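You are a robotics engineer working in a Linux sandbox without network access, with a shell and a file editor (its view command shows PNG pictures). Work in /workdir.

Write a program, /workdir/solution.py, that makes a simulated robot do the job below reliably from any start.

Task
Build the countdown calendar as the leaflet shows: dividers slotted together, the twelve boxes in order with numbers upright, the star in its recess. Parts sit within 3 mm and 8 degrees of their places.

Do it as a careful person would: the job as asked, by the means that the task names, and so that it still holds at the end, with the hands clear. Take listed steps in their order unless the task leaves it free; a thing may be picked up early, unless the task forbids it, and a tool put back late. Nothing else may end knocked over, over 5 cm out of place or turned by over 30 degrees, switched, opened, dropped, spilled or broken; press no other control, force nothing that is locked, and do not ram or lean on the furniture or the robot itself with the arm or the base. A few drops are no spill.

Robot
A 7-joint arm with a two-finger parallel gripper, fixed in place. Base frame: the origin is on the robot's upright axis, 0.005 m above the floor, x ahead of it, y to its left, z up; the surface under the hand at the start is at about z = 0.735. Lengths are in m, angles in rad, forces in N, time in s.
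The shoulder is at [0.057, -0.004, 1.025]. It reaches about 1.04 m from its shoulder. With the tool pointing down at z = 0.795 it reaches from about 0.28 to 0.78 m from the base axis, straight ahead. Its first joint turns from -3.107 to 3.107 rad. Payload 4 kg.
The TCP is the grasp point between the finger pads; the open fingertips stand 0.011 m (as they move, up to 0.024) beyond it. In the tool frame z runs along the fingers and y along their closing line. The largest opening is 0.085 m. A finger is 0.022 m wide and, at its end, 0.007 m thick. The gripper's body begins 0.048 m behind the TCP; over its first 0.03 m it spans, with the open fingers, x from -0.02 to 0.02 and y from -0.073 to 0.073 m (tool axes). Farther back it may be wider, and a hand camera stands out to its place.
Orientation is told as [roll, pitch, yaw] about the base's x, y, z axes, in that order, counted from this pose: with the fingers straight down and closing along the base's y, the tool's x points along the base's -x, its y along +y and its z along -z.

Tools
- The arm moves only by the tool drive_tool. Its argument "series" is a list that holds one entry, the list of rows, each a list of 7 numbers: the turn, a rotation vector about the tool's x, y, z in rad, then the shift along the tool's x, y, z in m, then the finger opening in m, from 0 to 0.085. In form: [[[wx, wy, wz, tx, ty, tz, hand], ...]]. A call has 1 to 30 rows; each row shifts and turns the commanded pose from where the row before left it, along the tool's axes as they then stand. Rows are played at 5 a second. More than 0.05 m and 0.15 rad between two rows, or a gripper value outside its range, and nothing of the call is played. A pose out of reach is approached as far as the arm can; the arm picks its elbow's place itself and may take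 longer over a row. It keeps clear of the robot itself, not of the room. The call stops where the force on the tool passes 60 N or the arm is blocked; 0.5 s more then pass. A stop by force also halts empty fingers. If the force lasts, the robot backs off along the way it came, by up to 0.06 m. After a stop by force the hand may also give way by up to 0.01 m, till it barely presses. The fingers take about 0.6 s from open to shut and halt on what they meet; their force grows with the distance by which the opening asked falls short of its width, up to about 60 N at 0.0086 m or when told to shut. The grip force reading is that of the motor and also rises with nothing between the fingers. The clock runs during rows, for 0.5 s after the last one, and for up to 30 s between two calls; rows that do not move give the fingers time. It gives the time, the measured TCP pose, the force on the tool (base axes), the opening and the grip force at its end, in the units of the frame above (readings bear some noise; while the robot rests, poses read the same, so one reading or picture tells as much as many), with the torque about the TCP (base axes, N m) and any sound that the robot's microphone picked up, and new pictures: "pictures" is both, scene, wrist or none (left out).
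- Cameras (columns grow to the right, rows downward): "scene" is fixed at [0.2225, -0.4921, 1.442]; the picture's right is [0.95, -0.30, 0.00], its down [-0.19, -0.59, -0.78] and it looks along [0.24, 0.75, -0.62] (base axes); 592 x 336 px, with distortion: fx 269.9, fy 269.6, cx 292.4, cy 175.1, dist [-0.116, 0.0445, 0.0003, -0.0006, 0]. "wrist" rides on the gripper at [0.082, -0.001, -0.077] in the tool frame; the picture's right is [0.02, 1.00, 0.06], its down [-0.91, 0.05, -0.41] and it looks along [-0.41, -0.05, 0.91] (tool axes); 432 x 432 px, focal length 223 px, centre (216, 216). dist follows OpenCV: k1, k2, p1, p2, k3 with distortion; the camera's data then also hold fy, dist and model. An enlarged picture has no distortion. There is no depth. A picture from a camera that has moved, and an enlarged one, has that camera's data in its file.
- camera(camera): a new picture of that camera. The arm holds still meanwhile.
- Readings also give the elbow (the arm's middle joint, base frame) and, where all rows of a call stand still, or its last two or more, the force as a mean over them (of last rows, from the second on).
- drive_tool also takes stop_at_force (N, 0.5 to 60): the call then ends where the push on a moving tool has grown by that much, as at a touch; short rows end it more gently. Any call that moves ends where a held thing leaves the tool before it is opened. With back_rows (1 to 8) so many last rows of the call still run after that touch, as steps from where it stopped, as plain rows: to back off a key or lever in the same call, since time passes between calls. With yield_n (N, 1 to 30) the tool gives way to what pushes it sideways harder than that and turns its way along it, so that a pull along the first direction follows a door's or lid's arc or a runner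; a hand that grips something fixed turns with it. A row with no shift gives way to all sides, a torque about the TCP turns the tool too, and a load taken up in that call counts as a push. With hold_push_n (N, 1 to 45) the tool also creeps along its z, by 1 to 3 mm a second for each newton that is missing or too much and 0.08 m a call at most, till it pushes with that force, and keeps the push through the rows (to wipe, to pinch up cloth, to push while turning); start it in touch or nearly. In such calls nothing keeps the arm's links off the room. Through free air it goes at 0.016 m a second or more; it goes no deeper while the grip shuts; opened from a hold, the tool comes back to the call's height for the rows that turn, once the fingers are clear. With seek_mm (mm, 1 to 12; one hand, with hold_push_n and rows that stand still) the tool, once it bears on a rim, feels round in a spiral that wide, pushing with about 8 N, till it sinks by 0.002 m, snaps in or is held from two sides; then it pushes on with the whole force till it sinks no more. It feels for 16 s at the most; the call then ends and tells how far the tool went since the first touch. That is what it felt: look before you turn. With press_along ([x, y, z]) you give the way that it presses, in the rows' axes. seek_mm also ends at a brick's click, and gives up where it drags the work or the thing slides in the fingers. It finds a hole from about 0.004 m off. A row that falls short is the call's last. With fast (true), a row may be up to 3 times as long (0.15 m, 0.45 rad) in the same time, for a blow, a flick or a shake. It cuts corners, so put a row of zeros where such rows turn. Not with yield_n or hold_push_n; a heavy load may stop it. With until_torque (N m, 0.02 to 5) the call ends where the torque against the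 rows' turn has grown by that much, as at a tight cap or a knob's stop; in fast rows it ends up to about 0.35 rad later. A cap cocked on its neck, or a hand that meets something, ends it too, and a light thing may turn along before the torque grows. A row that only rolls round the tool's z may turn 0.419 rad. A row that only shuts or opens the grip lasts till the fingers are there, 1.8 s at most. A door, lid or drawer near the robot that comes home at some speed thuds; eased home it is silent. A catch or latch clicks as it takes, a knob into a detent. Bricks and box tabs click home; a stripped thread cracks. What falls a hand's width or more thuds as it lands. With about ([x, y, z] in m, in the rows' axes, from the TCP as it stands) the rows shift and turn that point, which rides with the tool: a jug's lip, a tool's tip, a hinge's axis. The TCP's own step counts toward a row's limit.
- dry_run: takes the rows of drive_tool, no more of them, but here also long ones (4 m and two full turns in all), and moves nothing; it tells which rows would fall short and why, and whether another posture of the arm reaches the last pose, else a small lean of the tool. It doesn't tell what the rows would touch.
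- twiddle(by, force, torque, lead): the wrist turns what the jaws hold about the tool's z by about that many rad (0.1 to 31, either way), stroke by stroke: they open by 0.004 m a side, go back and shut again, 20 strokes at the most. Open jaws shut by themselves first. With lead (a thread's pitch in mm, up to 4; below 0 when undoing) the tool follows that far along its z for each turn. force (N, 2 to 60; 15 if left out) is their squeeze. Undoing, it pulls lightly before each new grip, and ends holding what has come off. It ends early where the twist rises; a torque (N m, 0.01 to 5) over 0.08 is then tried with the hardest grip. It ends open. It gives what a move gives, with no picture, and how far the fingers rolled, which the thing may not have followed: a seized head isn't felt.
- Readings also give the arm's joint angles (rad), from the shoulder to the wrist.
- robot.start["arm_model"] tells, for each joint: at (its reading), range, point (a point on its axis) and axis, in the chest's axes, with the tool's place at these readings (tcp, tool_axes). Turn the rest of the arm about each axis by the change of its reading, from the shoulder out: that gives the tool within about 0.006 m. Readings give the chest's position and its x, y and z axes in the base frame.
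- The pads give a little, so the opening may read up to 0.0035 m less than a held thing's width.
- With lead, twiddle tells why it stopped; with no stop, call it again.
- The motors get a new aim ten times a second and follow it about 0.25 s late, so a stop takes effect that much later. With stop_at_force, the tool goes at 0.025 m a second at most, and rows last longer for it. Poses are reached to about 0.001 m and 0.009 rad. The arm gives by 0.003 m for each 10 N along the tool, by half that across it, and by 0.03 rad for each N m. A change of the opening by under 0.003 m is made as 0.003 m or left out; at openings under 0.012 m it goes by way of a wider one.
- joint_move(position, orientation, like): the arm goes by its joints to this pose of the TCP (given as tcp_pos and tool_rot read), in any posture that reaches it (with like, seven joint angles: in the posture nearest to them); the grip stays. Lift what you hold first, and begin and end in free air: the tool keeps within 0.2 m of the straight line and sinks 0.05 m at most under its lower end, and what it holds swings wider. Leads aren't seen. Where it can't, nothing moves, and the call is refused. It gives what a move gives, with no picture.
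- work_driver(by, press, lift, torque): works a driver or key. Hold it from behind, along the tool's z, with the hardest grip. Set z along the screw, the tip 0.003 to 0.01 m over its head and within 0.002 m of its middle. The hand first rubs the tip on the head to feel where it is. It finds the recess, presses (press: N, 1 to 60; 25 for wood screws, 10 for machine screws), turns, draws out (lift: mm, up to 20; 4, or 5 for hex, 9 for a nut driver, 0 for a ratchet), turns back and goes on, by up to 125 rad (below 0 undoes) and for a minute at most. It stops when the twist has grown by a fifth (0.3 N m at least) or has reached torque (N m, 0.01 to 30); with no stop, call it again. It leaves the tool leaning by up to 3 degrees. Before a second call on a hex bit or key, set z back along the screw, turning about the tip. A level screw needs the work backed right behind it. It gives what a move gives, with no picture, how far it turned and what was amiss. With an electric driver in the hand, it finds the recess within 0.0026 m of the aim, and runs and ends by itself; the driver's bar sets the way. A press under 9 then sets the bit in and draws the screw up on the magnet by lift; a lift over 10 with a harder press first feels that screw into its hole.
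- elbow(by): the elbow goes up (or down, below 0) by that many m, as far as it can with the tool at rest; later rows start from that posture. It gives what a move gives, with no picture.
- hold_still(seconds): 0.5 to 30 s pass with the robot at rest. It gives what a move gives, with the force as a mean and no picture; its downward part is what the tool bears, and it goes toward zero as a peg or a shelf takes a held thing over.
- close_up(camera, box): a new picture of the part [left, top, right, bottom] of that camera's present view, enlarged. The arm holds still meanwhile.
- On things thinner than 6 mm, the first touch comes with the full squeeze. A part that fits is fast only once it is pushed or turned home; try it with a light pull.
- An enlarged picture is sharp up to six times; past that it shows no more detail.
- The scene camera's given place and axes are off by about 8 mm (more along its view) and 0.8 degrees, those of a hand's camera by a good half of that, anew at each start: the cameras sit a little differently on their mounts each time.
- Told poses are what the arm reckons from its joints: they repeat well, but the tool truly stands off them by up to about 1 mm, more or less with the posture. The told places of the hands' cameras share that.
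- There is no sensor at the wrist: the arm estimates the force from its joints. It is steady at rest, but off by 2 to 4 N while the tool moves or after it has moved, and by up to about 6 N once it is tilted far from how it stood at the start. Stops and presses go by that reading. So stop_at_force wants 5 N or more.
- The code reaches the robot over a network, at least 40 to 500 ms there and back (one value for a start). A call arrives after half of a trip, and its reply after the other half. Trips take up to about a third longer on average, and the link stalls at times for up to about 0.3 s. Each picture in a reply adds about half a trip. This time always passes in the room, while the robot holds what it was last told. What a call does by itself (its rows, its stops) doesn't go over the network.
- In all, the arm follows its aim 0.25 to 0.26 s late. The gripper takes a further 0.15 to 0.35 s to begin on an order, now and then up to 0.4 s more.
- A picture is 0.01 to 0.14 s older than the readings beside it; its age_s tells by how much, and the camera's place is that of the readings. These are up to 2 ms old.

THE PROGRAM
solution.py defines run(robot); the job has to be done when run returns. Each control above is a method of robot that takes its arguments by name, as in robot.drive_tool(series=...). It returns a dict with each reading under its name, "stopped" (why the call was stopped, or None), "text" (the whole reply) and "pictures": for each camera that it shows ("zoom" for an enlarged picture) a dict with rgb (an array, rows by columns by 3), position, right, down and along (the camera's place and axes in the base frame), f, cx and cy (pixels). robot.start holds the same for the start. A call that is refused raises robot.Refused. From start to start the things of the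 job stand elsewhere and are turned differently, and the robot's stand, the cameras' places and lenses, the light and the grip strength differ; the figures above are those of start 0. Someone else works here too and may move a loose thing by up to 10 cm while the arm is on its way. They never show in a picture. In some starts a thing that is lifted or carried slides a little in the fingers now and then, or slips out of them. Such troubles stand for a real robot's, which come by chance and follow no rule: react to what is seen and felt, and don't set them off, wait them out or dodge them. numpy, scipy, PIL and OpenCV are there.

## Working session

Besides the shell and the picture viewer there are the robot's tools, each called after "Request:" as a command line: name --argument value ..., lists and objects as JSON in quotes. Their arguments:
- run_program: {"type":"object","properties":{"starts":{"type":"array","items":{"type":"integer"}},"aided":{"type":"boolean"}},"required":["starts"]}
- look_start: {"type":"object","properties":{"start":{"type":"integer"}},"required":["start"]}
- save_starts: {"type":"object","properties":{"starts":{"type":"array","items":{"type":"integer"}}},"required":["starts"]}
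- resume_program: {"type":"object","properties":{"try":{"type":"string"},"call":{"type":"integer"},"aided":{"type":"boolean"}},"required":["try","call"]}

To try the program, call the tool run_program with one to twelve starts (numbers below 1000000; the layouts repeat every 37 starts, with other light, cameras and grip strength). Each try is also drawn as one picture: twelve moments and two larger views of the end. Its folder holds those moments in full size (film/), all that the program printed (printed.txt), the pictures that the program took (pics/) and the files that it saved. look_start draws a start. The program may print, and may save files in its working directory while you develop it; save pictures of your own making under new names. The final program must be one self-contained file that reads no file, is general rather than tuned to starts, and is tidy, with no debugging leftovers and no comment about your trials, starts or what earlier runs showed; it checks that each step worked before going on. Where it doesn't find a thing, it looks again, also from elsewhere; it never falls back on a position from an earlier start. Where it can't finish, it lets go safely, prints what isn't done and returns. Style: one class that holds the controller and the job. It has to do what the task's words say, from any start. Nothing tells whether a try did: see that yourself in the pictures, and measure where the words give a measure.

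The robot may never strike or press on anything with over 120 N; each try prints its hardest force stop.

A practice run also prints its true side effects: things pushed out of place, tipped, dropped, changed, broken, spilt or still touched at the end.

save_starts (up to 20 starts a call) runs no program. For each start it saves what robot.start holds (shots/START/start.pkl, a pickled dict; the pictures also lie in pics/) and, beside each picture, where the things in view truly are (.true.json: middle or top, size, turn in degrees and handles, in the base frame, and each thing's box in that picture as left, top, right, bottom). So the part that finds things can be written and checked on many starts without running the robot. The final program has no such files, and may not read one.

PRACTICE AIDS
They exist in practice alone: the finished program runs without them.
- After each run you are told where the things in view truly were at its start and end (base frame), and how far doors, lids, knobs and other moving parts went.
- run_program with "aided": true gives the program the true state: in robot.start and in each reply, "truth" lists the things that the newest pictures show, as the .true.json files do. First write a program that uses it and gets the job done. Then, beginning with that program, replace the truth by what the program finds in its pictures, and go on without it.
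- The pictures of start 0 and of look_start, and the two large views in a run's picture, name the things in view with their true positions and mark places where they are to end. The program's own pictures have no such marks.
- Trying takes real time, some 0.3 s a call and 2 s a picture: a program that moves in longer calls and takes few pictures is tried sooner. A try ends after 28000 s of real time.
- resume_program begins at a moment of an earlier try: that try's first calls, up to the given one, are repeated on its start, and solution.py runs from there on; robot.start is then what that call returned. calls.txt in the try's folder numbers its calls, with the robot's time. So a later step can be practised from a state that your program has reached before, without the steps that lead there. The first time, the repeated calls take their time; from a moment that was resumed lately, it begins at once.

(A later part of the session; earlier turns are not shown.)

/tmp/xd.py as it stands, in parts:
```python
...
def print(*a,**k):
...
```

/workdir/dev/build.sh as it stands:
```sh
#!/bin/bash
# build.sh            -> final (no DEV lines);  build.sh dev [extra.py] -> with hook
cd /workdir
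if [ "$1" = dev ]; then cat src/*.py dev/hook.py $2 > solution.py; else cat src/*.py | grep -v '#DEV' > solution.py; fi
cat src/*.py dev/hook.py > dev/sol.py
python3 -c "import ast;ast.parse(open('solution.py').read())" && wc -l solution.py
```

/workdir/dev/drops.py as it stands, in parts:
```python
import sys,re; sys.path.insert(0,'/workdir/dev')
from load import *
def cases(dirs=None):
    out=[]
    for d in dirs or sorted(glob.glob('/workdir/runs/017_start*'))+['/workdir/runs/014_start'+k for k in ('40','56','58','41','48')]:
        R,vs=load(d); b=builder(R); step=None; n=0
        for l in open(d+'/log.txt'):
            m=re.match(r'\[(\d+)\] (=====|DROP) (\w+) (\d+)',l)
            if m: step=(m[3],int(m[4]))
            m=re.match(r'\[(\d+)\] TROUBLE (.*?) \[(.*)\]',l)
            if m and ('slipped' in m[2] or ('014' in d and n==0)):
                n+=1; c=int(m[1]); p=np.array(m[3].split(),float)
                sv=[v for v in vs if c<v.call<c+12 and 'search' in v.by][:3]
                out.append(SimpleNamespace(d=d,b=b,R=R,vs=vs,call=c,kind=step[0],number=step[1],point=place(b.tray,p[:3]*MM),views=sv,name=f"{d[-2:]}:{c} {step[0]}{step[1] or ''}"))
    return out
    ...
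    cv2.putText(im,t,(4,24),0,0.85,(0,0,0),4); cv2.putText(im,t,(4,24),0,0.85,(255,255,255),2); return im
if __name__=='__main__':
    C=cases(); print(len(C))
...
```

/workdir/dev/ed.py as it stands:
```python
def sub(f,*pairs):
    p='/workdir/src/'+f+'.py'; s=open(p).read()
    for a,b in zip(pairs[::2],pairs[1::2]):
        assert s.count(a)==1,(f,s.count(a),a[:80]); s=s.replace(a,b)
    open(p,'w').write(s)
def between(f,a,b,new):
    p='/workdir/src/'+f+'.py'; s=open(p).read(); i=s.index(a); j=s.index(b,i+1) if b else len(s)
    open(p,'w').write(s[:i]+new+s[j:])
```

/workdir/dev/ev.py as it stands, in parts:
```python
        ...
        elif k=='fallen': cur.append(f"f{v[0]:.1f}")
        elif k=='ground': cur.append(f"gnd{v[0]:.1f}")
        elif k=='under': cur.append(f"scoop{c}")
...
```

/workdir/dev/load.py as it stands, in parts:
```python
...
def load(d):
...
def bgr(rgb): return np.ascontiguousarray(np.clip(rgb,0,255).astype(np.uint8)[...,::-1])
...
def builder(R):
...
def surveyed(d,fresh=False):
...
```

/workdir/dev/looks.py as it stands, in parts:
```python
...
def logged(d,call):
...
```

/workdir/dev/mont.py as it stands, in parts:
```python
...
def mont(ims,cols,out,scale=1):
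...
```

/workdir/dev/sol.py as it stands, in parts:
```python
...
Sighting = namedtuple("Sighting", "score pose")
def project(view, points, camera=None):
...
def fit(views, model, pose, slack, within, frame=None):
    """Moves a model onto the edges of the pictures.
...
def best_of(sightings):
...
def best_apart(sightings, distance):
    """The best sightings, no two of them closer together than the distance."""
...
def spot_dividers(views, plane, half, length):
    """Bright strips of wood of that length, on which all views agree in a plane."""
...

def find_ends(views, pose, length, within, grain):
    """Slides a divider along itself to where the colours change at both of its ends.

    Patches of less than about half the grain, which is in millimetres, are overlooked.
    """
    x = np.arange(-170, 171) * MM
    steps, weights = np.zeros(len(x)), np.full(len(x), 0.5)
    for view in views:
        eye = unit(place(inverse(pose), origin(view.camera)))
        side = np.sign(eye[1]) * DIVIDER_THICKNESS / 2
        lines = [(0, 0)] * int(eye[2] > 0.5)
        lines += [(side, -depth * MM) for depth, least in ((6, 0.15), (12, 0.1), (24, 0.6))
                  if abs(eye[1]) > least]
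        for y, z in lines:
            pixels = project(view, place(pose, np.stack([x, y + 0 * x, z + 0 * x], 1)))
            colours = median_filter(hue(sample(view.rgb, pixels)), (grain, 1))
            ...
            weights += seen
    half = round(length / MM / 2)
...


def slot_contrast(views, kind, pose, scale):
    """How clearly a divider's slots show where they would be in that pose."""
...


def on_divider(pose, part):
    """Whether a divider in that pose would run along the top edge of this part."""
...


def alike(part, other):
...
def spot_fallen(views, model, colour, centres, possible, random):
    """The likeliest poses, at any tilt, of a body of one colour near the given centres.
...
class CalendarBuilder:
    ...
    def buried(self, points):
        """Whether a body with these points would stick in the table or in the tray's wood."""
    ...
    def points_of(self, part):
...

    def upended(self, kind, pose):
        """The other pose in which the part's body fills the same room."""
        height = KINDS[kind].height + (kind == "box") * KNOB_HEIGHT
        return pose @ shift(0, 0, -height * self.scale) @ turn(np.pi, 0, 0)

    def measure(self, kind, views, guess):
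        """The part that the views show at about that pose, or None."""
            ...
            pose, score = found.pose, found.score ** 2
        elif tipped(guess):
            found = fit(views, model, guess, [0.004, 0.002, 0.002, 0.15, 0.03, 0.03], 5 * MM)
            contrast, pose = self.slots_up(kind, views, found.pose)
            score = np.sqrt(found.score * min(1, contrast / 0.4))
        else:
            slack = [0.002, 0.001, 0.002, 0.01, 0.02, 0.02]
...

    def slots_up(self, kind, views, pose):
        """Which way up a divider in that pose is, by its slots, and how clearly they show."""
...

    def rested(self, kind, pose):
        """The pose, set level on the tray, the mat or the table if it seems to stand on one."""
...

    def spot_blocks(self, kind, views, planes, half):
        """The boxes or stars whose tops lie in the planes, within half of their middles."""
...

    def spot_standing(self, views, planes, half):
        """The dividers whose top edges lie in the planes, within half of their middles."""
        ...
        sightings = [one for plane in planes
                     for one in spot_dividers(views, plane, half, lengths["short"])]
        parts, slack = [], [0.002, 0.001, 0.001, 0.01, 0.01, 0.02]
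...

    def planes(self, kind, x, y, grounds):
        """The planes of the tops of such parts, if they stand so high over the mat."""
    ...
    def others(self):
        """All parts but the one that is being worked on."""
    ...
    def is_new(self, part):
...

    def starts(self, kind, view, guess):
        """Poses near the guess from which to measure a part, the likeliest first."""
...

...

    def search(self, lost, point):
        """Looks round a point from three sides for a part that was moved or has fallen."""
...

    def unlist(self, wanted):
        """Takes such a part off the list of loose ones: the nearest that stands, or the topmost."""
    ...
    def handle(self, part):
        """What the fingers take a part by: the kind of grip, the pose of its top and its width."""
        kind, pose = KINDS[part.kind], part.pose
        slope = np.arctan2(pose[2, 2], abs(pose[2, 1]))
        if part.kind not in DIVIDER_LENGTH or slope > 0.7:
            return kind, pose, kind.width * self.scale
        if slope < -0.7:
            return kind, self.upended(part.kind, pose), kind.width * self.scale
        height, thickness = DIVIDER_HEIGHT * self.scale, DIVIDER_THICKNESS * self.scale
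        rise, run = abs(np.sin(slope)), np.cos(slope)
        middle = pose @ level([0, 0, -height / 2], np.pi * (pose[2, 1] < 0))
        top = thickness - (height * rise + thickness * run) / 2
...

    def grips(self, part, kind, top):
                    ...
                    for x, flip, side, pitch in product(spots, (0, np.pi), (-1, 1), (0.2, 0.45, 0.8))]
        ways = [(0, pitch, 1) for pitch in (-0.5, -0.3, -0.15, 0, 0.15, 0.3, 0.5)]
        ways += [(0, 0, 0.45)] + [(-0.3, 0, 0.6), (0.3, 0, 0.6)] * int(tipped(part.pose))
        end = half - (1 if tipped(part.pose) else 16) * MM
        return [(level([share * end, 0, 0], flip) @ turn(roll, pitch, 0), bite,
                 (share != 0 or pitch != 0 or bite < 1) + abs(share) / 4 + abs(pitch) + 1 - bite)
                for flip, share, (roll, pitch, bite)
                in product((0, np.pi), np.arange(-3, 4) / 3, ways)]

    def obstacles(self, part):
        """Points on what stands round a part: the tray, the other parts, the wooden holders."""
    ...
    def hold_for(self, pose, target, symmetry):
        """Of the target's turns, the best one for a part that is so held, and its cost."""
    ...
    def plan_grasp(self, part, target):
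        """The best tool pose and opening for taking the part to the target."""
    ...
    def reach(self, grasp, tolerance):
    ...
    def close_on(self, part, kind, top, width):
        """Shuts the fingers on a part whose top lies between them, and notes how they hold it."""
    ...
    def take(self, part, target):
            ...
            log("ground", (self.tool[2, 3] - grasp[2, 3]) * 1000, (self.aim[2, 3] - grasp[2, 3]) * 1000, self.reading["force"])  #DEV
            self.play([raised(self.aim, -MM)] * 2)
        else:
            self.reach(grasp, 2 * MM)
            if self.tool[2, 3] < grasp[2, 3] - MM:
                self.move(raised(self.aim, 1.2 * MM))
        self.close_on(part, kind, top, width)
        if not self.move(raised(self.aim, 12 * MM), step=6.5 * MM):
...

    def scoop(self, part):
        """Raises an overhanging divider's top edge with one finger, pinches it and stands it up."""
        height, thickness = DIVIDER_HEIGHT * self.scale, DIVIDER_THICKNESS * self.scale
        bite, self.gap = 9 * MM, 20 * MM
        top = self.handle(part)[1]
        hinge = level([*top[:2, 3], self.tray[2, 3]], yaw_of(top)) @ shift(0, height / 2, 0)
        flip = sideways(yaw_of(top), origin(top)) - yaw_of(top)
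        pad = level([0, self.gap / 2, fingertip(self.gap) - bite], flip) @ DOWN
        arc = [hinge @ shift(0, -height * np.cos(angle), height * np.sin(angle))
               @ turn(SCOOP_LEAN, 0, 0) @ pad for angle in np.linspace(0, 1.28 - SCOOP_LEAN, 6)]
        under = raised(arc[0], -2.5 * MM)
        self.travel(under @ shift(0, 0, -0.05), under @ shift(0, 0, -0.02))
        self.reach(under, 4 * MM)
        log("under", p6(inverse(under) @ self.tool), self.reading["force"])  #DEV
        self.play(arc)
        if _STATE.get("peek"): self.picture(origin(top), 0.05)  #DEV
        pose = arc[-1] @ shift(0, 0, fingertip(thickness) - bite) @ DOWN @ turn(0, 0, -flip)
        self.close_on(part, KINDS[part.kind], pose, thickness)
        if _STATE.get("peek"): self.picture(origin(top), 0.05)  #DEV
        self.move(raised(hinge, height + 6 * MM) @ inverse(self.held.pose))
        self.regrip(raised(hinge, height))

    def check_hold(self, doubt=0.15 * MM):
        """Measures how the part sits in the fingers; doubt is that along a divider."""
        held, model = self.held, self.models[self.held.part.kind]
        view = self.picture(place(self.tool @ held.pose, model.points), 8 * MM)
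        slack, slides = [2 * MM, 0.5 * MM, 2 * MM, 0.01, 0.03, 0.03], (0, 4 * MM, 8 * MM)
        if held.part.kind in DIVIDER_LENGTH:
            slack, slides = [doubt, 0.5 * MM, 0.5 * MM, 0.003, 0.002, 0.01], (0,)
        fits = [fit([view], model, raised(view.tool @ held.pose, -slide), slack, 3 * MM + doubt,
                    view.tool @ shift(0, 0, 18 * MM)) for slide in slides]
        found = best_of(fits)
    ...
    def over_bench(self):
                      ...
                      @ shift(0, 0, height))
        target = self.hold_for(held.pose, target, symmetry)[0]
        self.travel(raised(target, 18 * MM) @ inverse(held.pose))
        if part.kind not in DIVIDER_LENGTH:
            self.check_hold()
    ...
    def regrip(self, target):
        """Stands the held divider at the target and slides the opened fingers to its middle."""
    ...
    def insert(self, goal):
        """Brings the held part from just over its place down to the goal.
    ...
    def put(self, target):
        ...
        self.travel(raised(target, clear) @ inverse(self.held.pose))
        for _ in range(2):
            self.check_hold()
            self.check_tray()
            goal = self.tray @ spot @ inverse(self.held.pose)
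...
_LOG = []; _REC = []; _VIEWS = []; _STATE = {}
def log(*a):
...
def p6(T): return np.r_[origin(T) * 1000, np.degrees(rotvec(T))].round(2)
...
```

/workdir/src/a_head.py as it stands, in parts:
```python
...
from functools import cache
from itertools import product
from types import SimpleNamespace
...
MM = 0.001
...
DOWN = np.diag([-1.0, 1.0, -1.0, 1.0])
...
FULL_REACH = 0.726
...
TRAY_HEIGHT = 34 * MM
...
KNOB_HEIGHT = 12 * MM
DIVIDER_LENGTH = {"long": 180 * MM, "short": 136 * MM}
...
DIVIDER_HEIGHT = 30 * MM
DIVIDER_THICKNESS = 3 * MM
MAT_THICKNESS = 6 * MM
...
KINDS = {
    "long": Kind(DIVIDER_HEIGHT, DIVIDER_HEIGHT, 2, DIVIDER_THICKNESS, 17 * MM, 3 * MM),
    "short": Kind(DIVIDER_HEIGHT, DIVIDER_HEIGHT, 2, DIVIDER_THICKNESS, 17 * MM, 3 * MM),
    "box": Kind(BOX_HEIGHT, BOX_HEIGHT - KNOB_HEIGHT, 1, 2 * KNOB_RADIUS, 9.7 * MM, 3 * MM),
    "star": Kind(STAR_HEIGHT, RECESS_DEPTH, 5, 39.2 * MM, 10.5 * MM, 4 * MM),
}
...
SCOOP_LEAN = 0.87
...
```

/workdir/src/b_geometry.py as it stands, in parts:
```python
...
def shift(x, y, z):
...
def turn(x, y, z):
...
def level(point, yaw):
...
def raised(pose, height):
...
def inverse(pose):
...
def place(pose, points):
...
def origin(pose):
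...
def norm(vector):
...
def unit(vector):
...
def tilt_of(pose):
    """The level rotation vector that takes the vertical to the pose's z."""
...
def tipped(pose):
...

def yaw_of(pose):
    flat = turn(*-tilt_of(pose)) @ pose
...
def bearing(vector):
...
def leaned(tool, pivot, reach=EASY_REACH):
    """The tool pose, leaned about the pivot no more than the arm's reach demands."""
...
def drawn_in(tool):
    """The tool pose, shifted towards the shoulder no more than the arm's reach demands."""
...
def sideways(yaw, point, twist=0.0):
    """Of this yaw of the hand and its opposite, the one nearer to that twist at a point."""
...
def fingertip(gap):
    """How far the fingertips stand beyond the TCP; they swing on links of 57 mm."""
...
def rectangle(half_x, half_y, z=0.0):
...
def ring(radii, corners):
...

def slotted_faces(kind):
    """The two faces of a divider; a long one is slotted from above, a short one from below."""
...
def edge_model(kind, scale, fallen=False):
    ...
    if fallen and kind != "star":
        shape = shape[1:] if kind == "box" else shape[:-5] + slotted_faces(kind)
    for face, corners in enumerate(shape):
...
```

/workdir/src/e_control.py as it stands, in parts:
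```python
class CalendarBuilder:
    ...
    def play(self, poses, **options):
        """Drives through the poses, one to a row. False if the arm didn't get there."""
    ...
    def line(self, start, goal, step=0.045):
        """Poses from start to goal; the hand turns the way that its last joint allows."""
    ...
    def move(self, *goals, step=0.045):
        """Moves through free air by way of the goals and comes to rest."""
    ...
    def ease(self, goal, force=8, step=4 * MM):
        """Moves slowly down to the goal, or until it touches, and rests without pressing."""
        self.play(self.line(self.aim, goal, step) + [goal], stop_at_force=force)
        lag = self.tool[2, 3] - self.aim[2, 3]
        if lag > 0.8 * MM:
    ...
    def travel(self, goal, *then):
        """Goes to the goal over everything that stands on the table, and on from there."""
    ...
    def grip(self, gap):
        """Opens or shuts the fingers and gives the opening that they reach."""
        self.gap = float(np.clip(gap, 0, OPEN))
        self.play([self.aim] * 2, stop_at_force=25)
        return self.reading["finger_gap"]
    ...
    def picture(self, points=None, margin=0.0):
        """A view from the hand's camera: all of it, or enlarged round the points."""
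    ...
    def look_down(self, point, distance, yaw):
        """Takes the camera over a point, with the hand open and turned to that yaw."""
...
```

View /workdir/view/m.png

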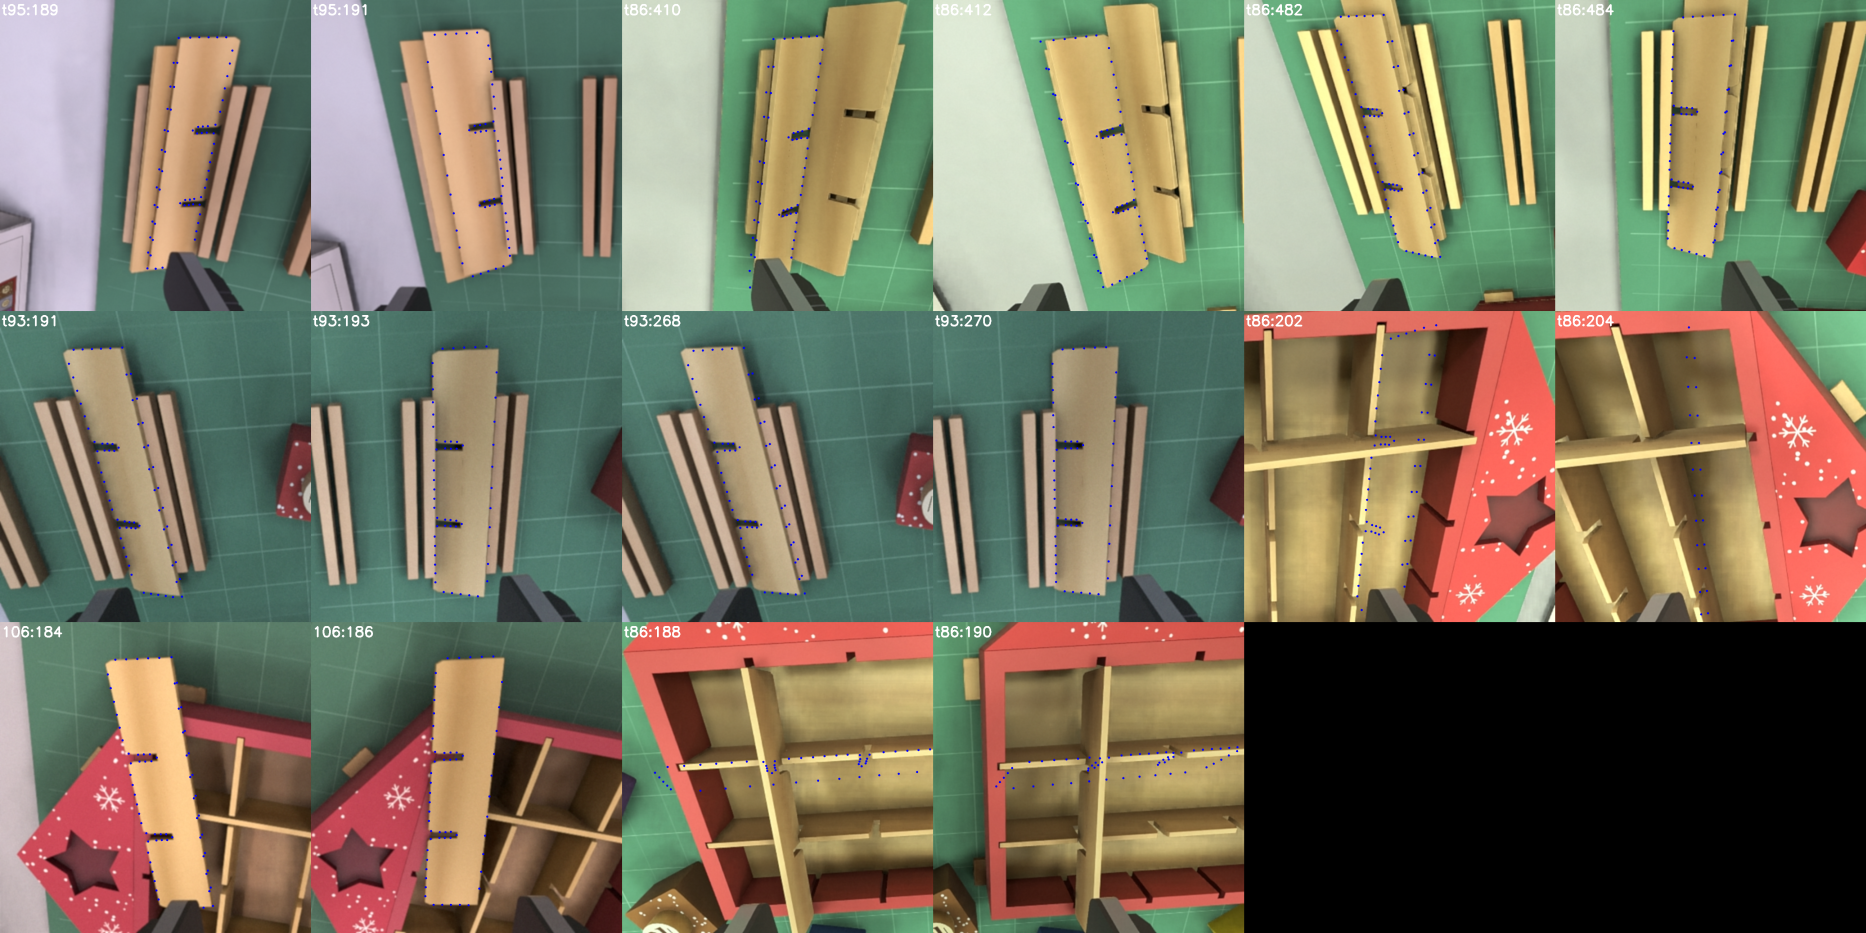

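```bash
cd /workdir && python3 - <<'EOF'
import sys; sys.path.insert(0,'dev')
from ed import *
sub('b_geometry','shape[:-5] + slotted_faces(kind)','slotted_faces(kind)',
'''def yaw_of(pose):''','''def on_face(pose):
    """Whether a divider in that pose lies or leans on one of its faces."""
    return abs(pose[2, 1]) > 0.3


def yaw_of(pose):''')
between('d_parts','def slot_contrast(','def on_divider(','')
sub('d_parts','def find_ends(','''def spot_sloping(views, plane, half, length):
    """Strips of wood near a plane that two views agree on, though they may slope."""
    strips = [(origin(view.camera), spot_dividers([view], plane, half, length)[:12])
              for view in views]
    sightings = []
    for (eye, firsts), (other_eye, seconds) in combinations(strips, 2):
        for first, second in product(firsts, seconds):
            normal = np.cross(origin(second.pose) - other_eye, second.pose[:3, 0])
            rays = place(first.pose, [[-length / 2, 0, 0], [length / 2, 0, 0]]) - eye
            a, b = eye + rays * ((other_eye - eye) @ normal / (rays @ normal))[:, None]
            pitch = np.arcsin(unit(a - b)[2])
            if abs(pitch) < 0.5 and abs((a + b)[2] / 2 - plane[2, 3]) < 0.03:
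                pose = level((a + b) / 2, bearing(b - a)) @ turn(0, pitch, 0)
                sightings.append(Sighting(first.score * second.score, pose))
    return sightings


def find_ends(''')
sub('a_head','from itertools import product','from itertools import combinations, product')
between('f_find','    def slots_up(','    def rested(','')
sub('f_find',
'''        elif tipped(guess):
            found = fit(views, model, guess, [0.004, 0.002, 0.002, 0.15, 0.03, 0.03], 5 * MM)
            contrast, pose = self.slots_up(kind, views, found.pose)
            score = np.sqrt(found.score * min(1, contrast / 0.4))
''','''        elif on_face(guess):
            found = fit(views, self.bodies[kind], guess, [MM, MM, MM, 0.05, 0.02, 0.02], 1.5 * MM)
            pose, score = found.pose, np.sqrt(found.score)
''',
'''    def upended(self, kind, pose):
        """The other pose in which the part's body fills the same room."""
        height = KINDS[kind].height + (kind == "box") * KNOB_HEIGHT
        return pose @ shift(0, 0, -height * self.scale) @ turn(np.pi, 0, 0)

''','',
'''    def spot_standing(self, views, planes, half):''','''    def spot_standing(self, views, planes, half, spotter=spot_dividers):''',
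'for one in spot_dividers(views, plane, half, lengths["short"])]','for one in spotter(views, plane, half, lengths["short"])]')
between('f_find','    def starts(self','    def search(self',
'''    def spot_tipped(self, lost, views, low, high, taken):
        """Sightings of a part at any tilt, with its middle between two corners of a block.

        Its middle keeps away from the taken points.
        """
        def possible(bodies):
            return (norm(bodies.mean(1)[:, None] - taken) > 10 * MM).all(1) & ~self.buried(bodies)

        centres = self.random.uniform(low, high, (30000, 3))
        return spot_fallen(views, self.bodies[lost.kind], lost.colour, centres, possible, self.random)

    def starts(self, wanted, views, guess):
        """Poses near the guess from which to measure a part, the likeliest first."""
        if wanted.kind not in DIVIDER_LENGTH:
            spotter = spot_boxes if wanted.kind == "box" else spot_star
            tops = [one.pose for one in spotter(views[0], guess, 10 * MM, self.scale)] + [guess]
            tilts = [(0, 0, 0), *ring(0.3, 6), *ring(0.6, 12)]
            return [top @ turn(*tilt) for tilt in tilts for top in tops]
        if on_face(guess):
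            middle = place(guess, [0, 0, -DIVIDER_HEIGHT / 2])
            best = self.spot_tipped(wanted, views, middle - 0.02, middle + 0.02, np.zeros((0, 3)))[0]
            log("rate", best.score)  #DEV
            return [best.pose] * int(best.score > 0.48)
        steps = [(0, 0, 0), (0, -2, 0), (0, 2, 0), (0, 0, -6), (0, 0, 6), (0, 0, 12)]
        return [guess @ shift(*np.multiply(step, MM)) for step in steps]

    def look_at(self, wanted, guess, yaw=None):
        """The wanted part, seen from close by, if it is near the guess; else None.

        Dividers, and parts that don't stand upright, are looked at from two sides.
        """
        kind, divider = wanted.kind, wanted.kind in DIVIDER_LENGTH
        points = place(guess, self.models[kind].points)
        if yaw is None or tipped(guess):
            yaw = sideways(bearing(guess[:3, 0] if divider else tilt_of(guess)), origin(guess))
        across = place(turn(0, 0, yaw), [0, 0.065, 0])
        across *= np.copysign(1, across @ guess[:3, 2])
        views, parts = [], []
        for side in (1, -1) if divider or tipped(guess) else (0,):
            self.look_down(origin(guess) + side * across, 0.175 if side else 0.145, yaw)
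            views.append(self.picture(points, 15 * MM))
        for start in self.starts(wanted, views, guess):
            part = self.measure(kind, views, start)
            if part and part.score > 0.6 and alike(part, wanted) and self.is_new(part):
                parts.append(part)
                if part.score > 0.9:
                    break
        part = best_of(parts)
        log("look", kind, part and (part.number, round(float(part.score), 2), p6(inverse(guess) @ part.pose).round(1), p6(inverse(self.tray) @ part.pose).round(1)))  #DEV
        if part and tipped(part.pose) and not tipped(guess):
            return self.look_at(wanted, part.pose)
        return part

    def guesses(self, lost, views, point):
        """Poses in which the views may show the lost part near a point: upright ones first."""
        kind = lost.kind
        x, y, _ = place(inverse(self.tray), point)
        if kind in DIVIDER_LENGTH:
            grounds = (0, -MAT_THICKNESS, TRAY_HEIGHT * self.scale)
            parts = self.spot_standing(views, self.planes(kind, x, y, grounds), 0.12)
            parts += self.spot_standing(views, self.planes(kind, x, y, [0.025]), 0.12, spot_sloping)
        else:
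            parts = self.spot_blocks(kind, views, self.planes(kind, x, y, (0, 0.018, 0.036)), 0.13)
        yield from (part.pose for part in best_apart(parts, 2 * MM)
                    if alike(part, lost) and self.is_new(part) and part.score > 0.68)
        taken = np.reshape([self.points_of(other).mean(0) for other in self.others()], (-1, 3))
        low, high = np.array([[-0.11, -0.11, -0.006], [0.11, 0.11, 0.07]]) + [*point[:2], self.mat]
        for _ in range(3):
            score, pose = self.spot_tipped(lost, views, low, high, taken)[0]
            log("fallen", score, p6(inverse(self.tray) @ pose))  #DEV
            if score < 0.3:
                return
            taken = np.vstack([taken, place(pose, self.bodies[kind].points).mean(0)])
            depth = (KINDS[kind].height + (kind == "box") * KNOB_HEIGHT) * self.scale
            ways = [pose, pose @ shift(0, 0, -depth) @ turn(0, np.pi, 0)]
            lowest = -0.4 if kind == "box" else 0
            yield from (way for way in sorted(ways, key=lambda way: -way[2, 2]) if way[2, 2] >= lowest)

''')
# ---- job
between('g_job','''        if part.kind not in DIVIDER_LENGTH or slope > 0.7:''','''        height, thickness = DIVIDER_HEIGHT * self.scale, DIVIDER_THICKNESS * self.scale
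        rise''','''        if part.kind not in DIVIDER_LENGTH or not on_face(pose):
            return kind, pose, kind.width * self.scale
''')
sub('g_job',
'''        slope = np.arctan2(pose[2, 2], abs(pose[2, 1]))
''','',
'''        rise, run = abs(np.sin(slope)), np.cos(slope)
''','''        slope = np.arctan2(pose[2, 2], abs(pose[2, 1]))
        rise, run = abs(np.sin(slope)), np.cos(slope)
''',
'''        ways += [(0, 0, 0.45)] + [(-0.3, 0, 0.6), (0.3, 0, 0.6)] * int(tipped(part.pose))
        end = half - (1 if tipped(part.pose) else 16) * MM
        return [(level([share * end, 0, 0], flip) @ turn(roll, pitch, 0), bite,
                 (share != 0 or pitch != 0 or bite < 1) + abs(share) / 4 + abs(pitch) + 1 - bite)
                for flip, share, (roll, pitch, bite)
                in product((0, np.pi), np.arange(-3, 4) / 3, ways)]
''','''        return [(level([share * (half - 16 * MM), 0, 0], flip) @ turn(0, pitch, 0), bite,
                 (share != 0 or pitch != 0 or bite < 1) + abs(share) / 4 + abs(pitch) + 1 - bite)
                for flip, share, (pitch, bite) in product((0, np.pi), np.arange(-3, 4) / 3, ways)]
''',
'ways = [(0, pitch, 1) for pitch in (-0.5, -0.3, -0.15, 0, 0.15, 0.3, 0.5)]','ways = [(pitch, 1) for pitch in (-0.5, -0.3, -0.15, 0, 0.15, 0.3, 0.5)] + [(0, 0.45)]',
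'''            self.play([raised(self.aim, -MM)] * 2)
''','''            self.play([raised(self.aim, -MM)] * 2)
            if self.grip(width - kind.squeeze) < width - 2.5 * MM and abs(part.pose[2, 2]) > 0.15:
                # A leaning divider turns up on its edge between the fingers.
                kind, width = KINDS[part.kind], DIVIDER_THICKNESS * self.scale
                top = top @ shift(0, 0, DIVIDER_HEIGHT * self.scale - width)
''',
'''        fits = [fit([view], model, raised(view.tool @ held.pose, -slide), slack, 3 * MM + doubt,
''','''        fits = [fit([view], model, raised(view.tool @ held.pose, -slide), slack, 2.5 * MM,
''',
'''        for _ in range(2):
            self.check_hold()
''','''        for doubt in (0.15 * MM, 3 * MM):
            self.check_hold(doubt)
''')
between('g_job','    def scoop(self','    def check_hold(',
'''    def scoop(self, part):
        """Pinches an overhanging divider's top edge with a leaning hand and stands it up.

        The upper fingertip is set on its face first, so that the lower one can't push it away.
        """
        height, thickness = DIVIDER_HEIGHT * self.scale, DIVIDER_THICKNESS * self.scale
        bite, self.gap = 14 * MM, 15 * MM
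        top = self.handle(part)[1]
        foot = level([*top[:2, 3], self.tray[2, 3]], yaw_of(top)) @ shift(0, height / 2, 0)
        flip = sideways(yaw_of(top), origin(top)) - yaw_of(top)
        hand = turn(SCOOP_LEAN, 0, 0) @ level([0, -self.gap / 2, fingertip(self.gap)], flip) @ DOWN
        touch = foot @ shift(0, bite - height, thickness) @ hand
        self.travel(touch @ shift(0, 0, -0.05), touch @ shift(0, 0, -0.02))
        self.reach(touch, 4 * MM)
        log("under", p6(inverse(touch) @ self.tool), self.reading["force"])  #DEV
        if _STATE.get("peek"): self.picture(origin(top), 0.05)  #DEV
        self.grip(0)
        log("pinched", p6(inverse(touch) @ self.tool), self.reading["force"], self.reading["finger_gap"])  #DEV
        if _STATE.get("peek"): self.picture(origin(top), 0.05)  #DEV
        self.move(raised(touch, 20 * MM), step=4 * MM)
        pose = self.tool @ shift(0, 0, fingertip(thickness) - bite) @ DOWN @ turn(0, 0, -flip)
        self.close_on(part, KINDS[part.kind], pose, thickness)
        if _STATE.get("peek"): self.picture(origin(top), 0.05)  #DEV
        self.move(raised(foot, height + 9 * MM) @ inverse(self.held.pose))
        self.regrip(raised(foot, height))

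''')
sub('e_control','stop_at_force=25','stop_at_force=35')
EOF
dev/build.sh dev
cat > dev/t_search.py <<'EOF'
# every first search after a slip in the given runs: prints the guesses' scores, draws the first
import sys,time,re; sys.path.insert(0,'/workdir/dev')
from drops import *
from multiprocessing import Pool
from itertools import islice
cv2.setNumThreads(1)
def one(a):
    d,c=a.split(':'); c=int(c); d='/workdir/runs/'+d.replace('_','_start'); R,vs=load(d); b=builder(R)
    for l in open(d+'/log.txt'):
        m=re.match(r'\[(\d+)\] (=====|DROP) (\w+) (\d+)',l)
        if m and int(m[1])<=c: w=SimpleNamespace(kind=m[3],number=int(m[4]))
    if 'lists' in R['extra']:
        L=[l for l in R['extra']['lists'].values() if l['call']<=c][-1]; b.loose=L['loose']; b.placed=L['placed']
    else: b.loose=surveyed(d)
    lost=b.unlist(w); views=[v for v in vs if c<v.call and 'search' in v.by and 'look_at' not in v.by][:3]
    point=np.mean([place(v.tool,origin(b.mount)+[-0.075,0,0.3]) for v in views],0); t=time.time(); sol._LOG.clear()
    G=list(islice(b.guesses(lost,views,point),3)); v=views[1]; im=cv2.resize(bgr(v.rgb),None,fx=2,fy=2)
    for g,col in zip(G[:2],((255,0,0),(0,0,0))):
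        for p in project(v,place(g,b.models[w.kind].points[::2])): cv2.circle(im,tuple(np.int32(p*2)),2,col,-1)
    cv2.putText(im,a,(4,40),0,1.3,(255,255,255),3)
    return im,f"{a} {w.kind} {time.time()-t:.0f}s n={len(G)} "+" ".join(l.split()[2][:4] for l in sol._LOG)
if __name__=='__main__':
    with Pool(2) as p: out=p.map(one,sys.argv[1:],1)
    mont([o[0] for o in out],6,'/workdir/view/m.png',0.36); print("; ".join(o[1] for o in out))
EOF
python3 dev/t_search.py 028_86:190 025_44:49 028_44:71 028_86:386 028_95:165 028_93:49 028_93:258 021_86:122 021_93:96 028_106:125 028_44:284 028_86:76
```

```text
1693 solution.py
028_86:190 short 10s n=1 0.26; 025_44:49 long 9s n=1 0.23; 028_44:71 long 10s n=0 0.26; 028_86:386 short 24s n=3 0.50 0.34 0.36; 028_95:165 short 22s n=3 0.52 0.37 0.38; 028_93:49 long 23s n=3 0.75 0.57 0.52; 028_93:258 short 22s n=3 0.67 0.42 0.37; 021_86:122 short 23s n=2 0.56 0.32 0.28; 021_93:96 short 22s n=3 0.65 0.36 0.35; 028_106:125 short 23s n=3 0.76 0.44 0.45; 028_44:284 short 25s n=3 0.79 0.48 0.49; 028_86:76 long 23s n=3 0.84 0.55 0.55
```

View /workdir/view/m.png

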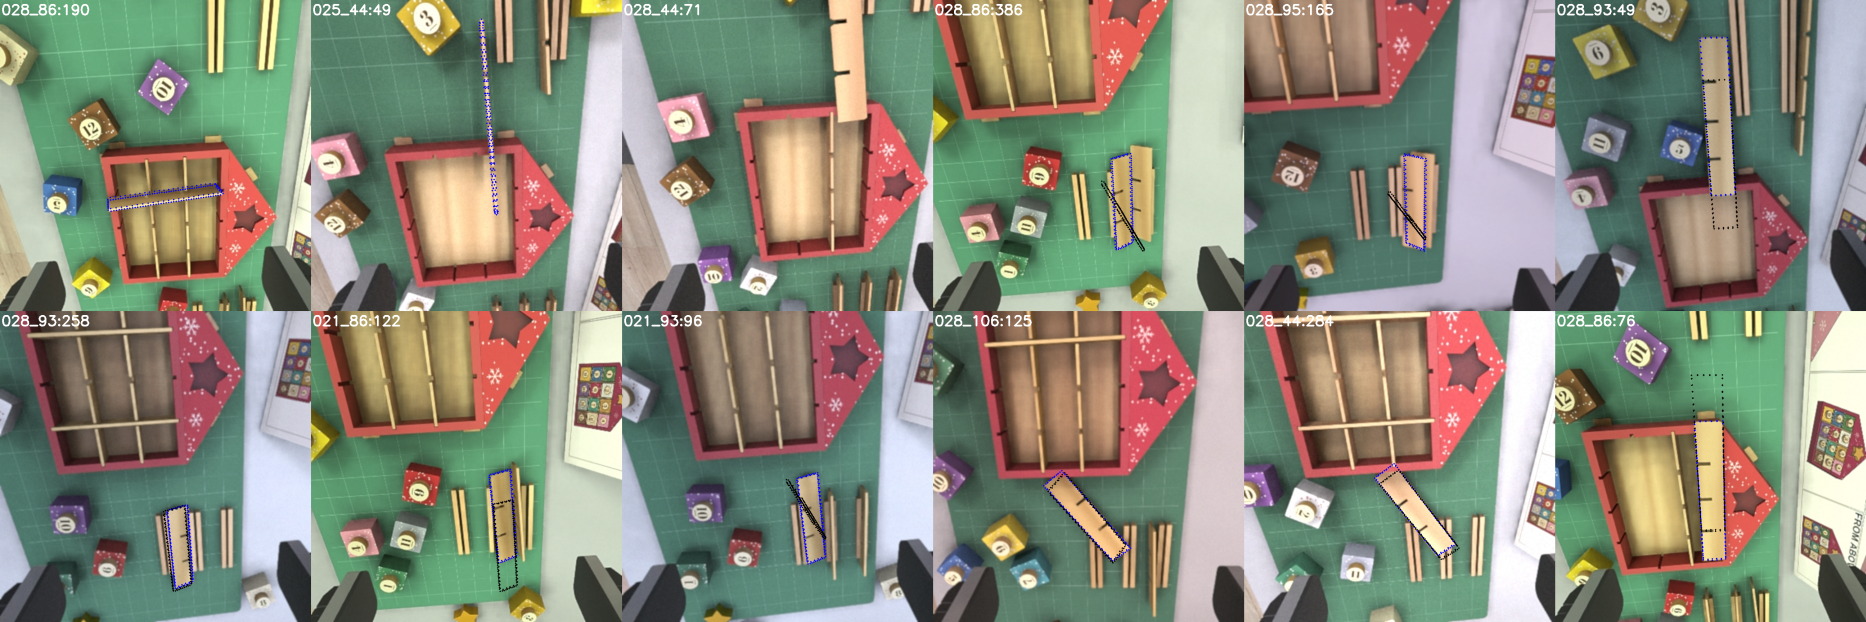

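```bash
cd /workdir && cat > dev/t_plan.py <<'EOF'
import sys,time; sys.path.insert(0,'/workdir/dev')
from looks import *
from multiprocessing import Pool
cv2.setNumThreads(1)
def one(a):
    d,c=a.split(':'); c=int(c); d='/workdir/runs/'+d.replace('_','_start'); R,vs=load(d); b=builder(R); kind,T,s=logged(d,c)
    L=[l for l in R['extra']['lists'].values() if l['call']<=c][-1]; b.loose=[p for p in L['loose']]; b.placed=L['placed']
    lost=b.unlist(SimpleNamespace(kind=kind,number=0))
    if '028' in a: b.loose=[p for p in b.loose if p.kind!=kind]
    views=[v for v in vs if c-2<=v.call<=c and 'look_at' in v.by]; b.aim=views[-1].tool
    part=b.measure(kind,views,b.starts(lost,views,b.tray@T)[0]); tool,gap=b.plan_grasp(part,b.tray); ims=[]
    for v in views:
        im=cv2.resize(bgr(v.rgb),None,fx=2,fy=2)
        for p in project(v,b.obstacles(part)): cv2.circle(im,tuple(np.int32(p*2)),2,(0,0,255),-1)
        for s in (-1,1): cv2.polylines(im,[np.int32(project(v,place(tool,rectangle(.011,.0035,fingertip(gap))+[0,s*(gap/2+.0035),0]))*2)],True,(255,0,0),3)
        cv2.putText(im,a,(4,40),0,1.3,(255,255,255),3); ims.append(im)
    return ims,a+" "+sol._LOG[-1]
if __name__=='__main__':
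    with Pool(2) as p: out=p.map(one,sys.argv[1:],1)
    mont(sum([o[0] for o in out],[]),6,'/workdir/view/m.png',0.36); print("\n".join(o[1] for o in out))
EOF
grep -m2 -A3 "fallen" runs/021_start86/log.txt runs/021_start93/log.txt | grep look | cut -c1-40; python3 dev/t_plan.py 028_95:191 028_86:412 028_86:484 028_93:193 028_93:270 021_93:108
```

```text
runs/021_start86/log.txt-[134] look shor
runs/021_start86/log.txt-[187] look shor
runs/021_start93/log.txt-[108] look shor
runs/021_start93/log.txt-[161] look shor
028_95:191 [0] grasp 3.911 -1.389 [-61.1    3.62  25.72  -8.45  25.73  -1.93] 0.03426 3.244
028_86:412 [0] grasp 2.201 -1.307 [ 63.85   3.56  25.11  -8.57 -11.44   0.86] 0.03226 1.237
028_86:484 [0] grasp 4.075 -1.354 [-64.5    0.79  22.65  15.4    2.05 179.09] 0.0351 0
028_93:193 [0] grasp 0.6068 -1.376 [  51.94    3.62   25.93   39.63  -13.01 -173.13] 0.03499 0
028_93:270 [0] grasp 0.5959 -1.376 [  47.17    3.62   25.93   39.63  -13.01 -173.13] 0.03515 0
021_93:108 [0] grasp 1.381 -1.318 [ 57.97  -3.54  25.21   8.57 -11.44  -0.86] 0.0349 0
```

View /workdir/view/m.png

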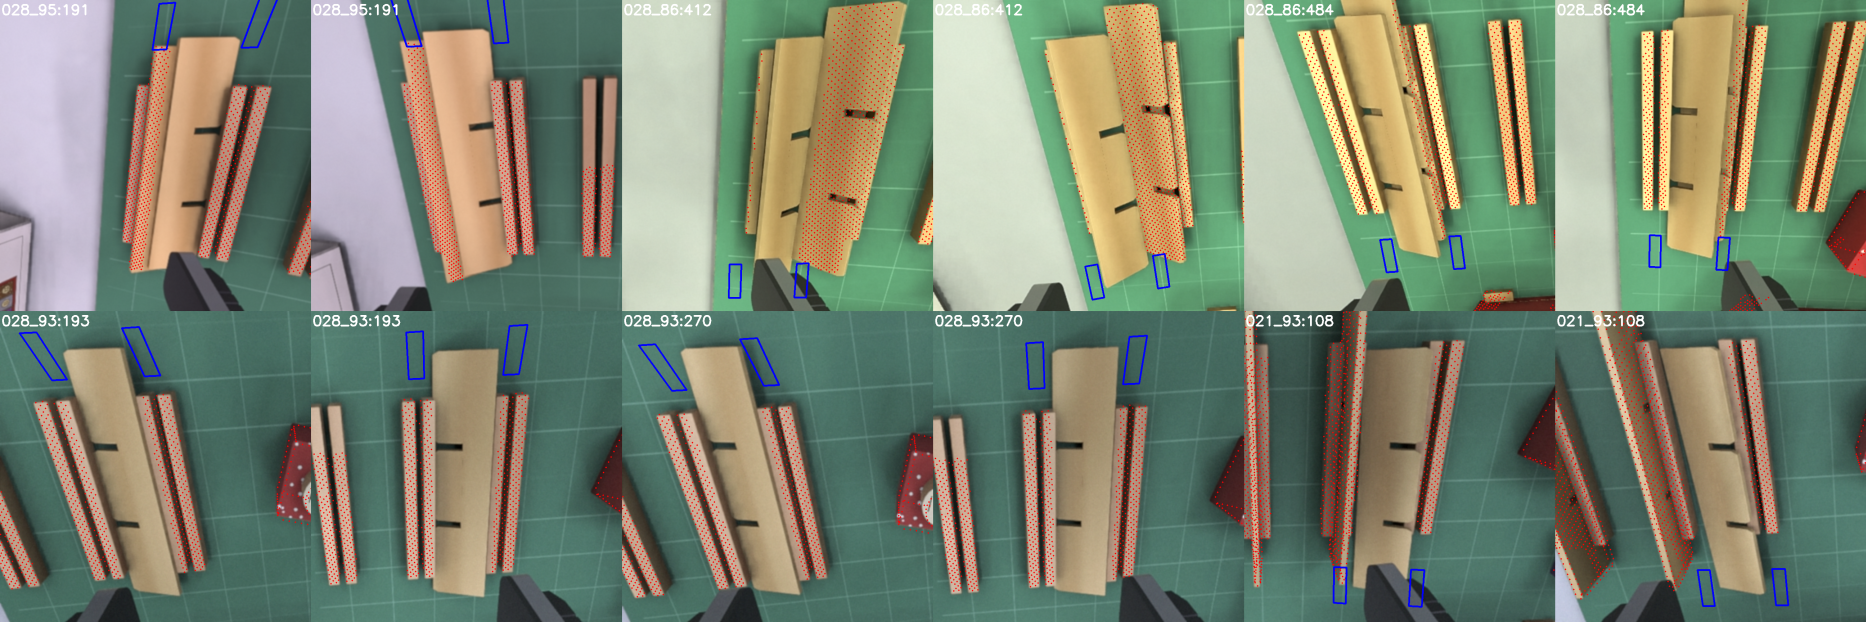

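```bash
cd /workdir && python3 - <<'EOF'
import sys; sys.path.insert(0,'dev')
from ed import *
sub('g_job','''        target = self.hold_for(held.pose, target, symmetry)[0]
        self.travel(raised(target, 18''','''        target = self.hold_for(held.pose, target, symmetry)[0]
        target = leaned(target @ inverse(held.pose), origin(target), FULL_REACH) @ held.pose
        self.travel(raised(target, 18''')
sub('e_control','''        self.play(self.line(self.aim, goal, step) + [goal], stop_at_force=force)
''','''        self.play(self.line(self.aim, goal, step) + [drawn_in(goal)], stop_at_force=force)
''')
EOF
sed -i "s/        elif k=='ground'/        elif k=='rate': cur.append(f\"r{v[0]:.2f}\")\n        elif k=='pinched': cur.append(f\"P{v[8]:.0f}N{v[9]*1000:.0f}\")\n&/" dev/ev.py
dev/build.sh dev /tmp/xd.py
```

```text
1717 solution.py
```

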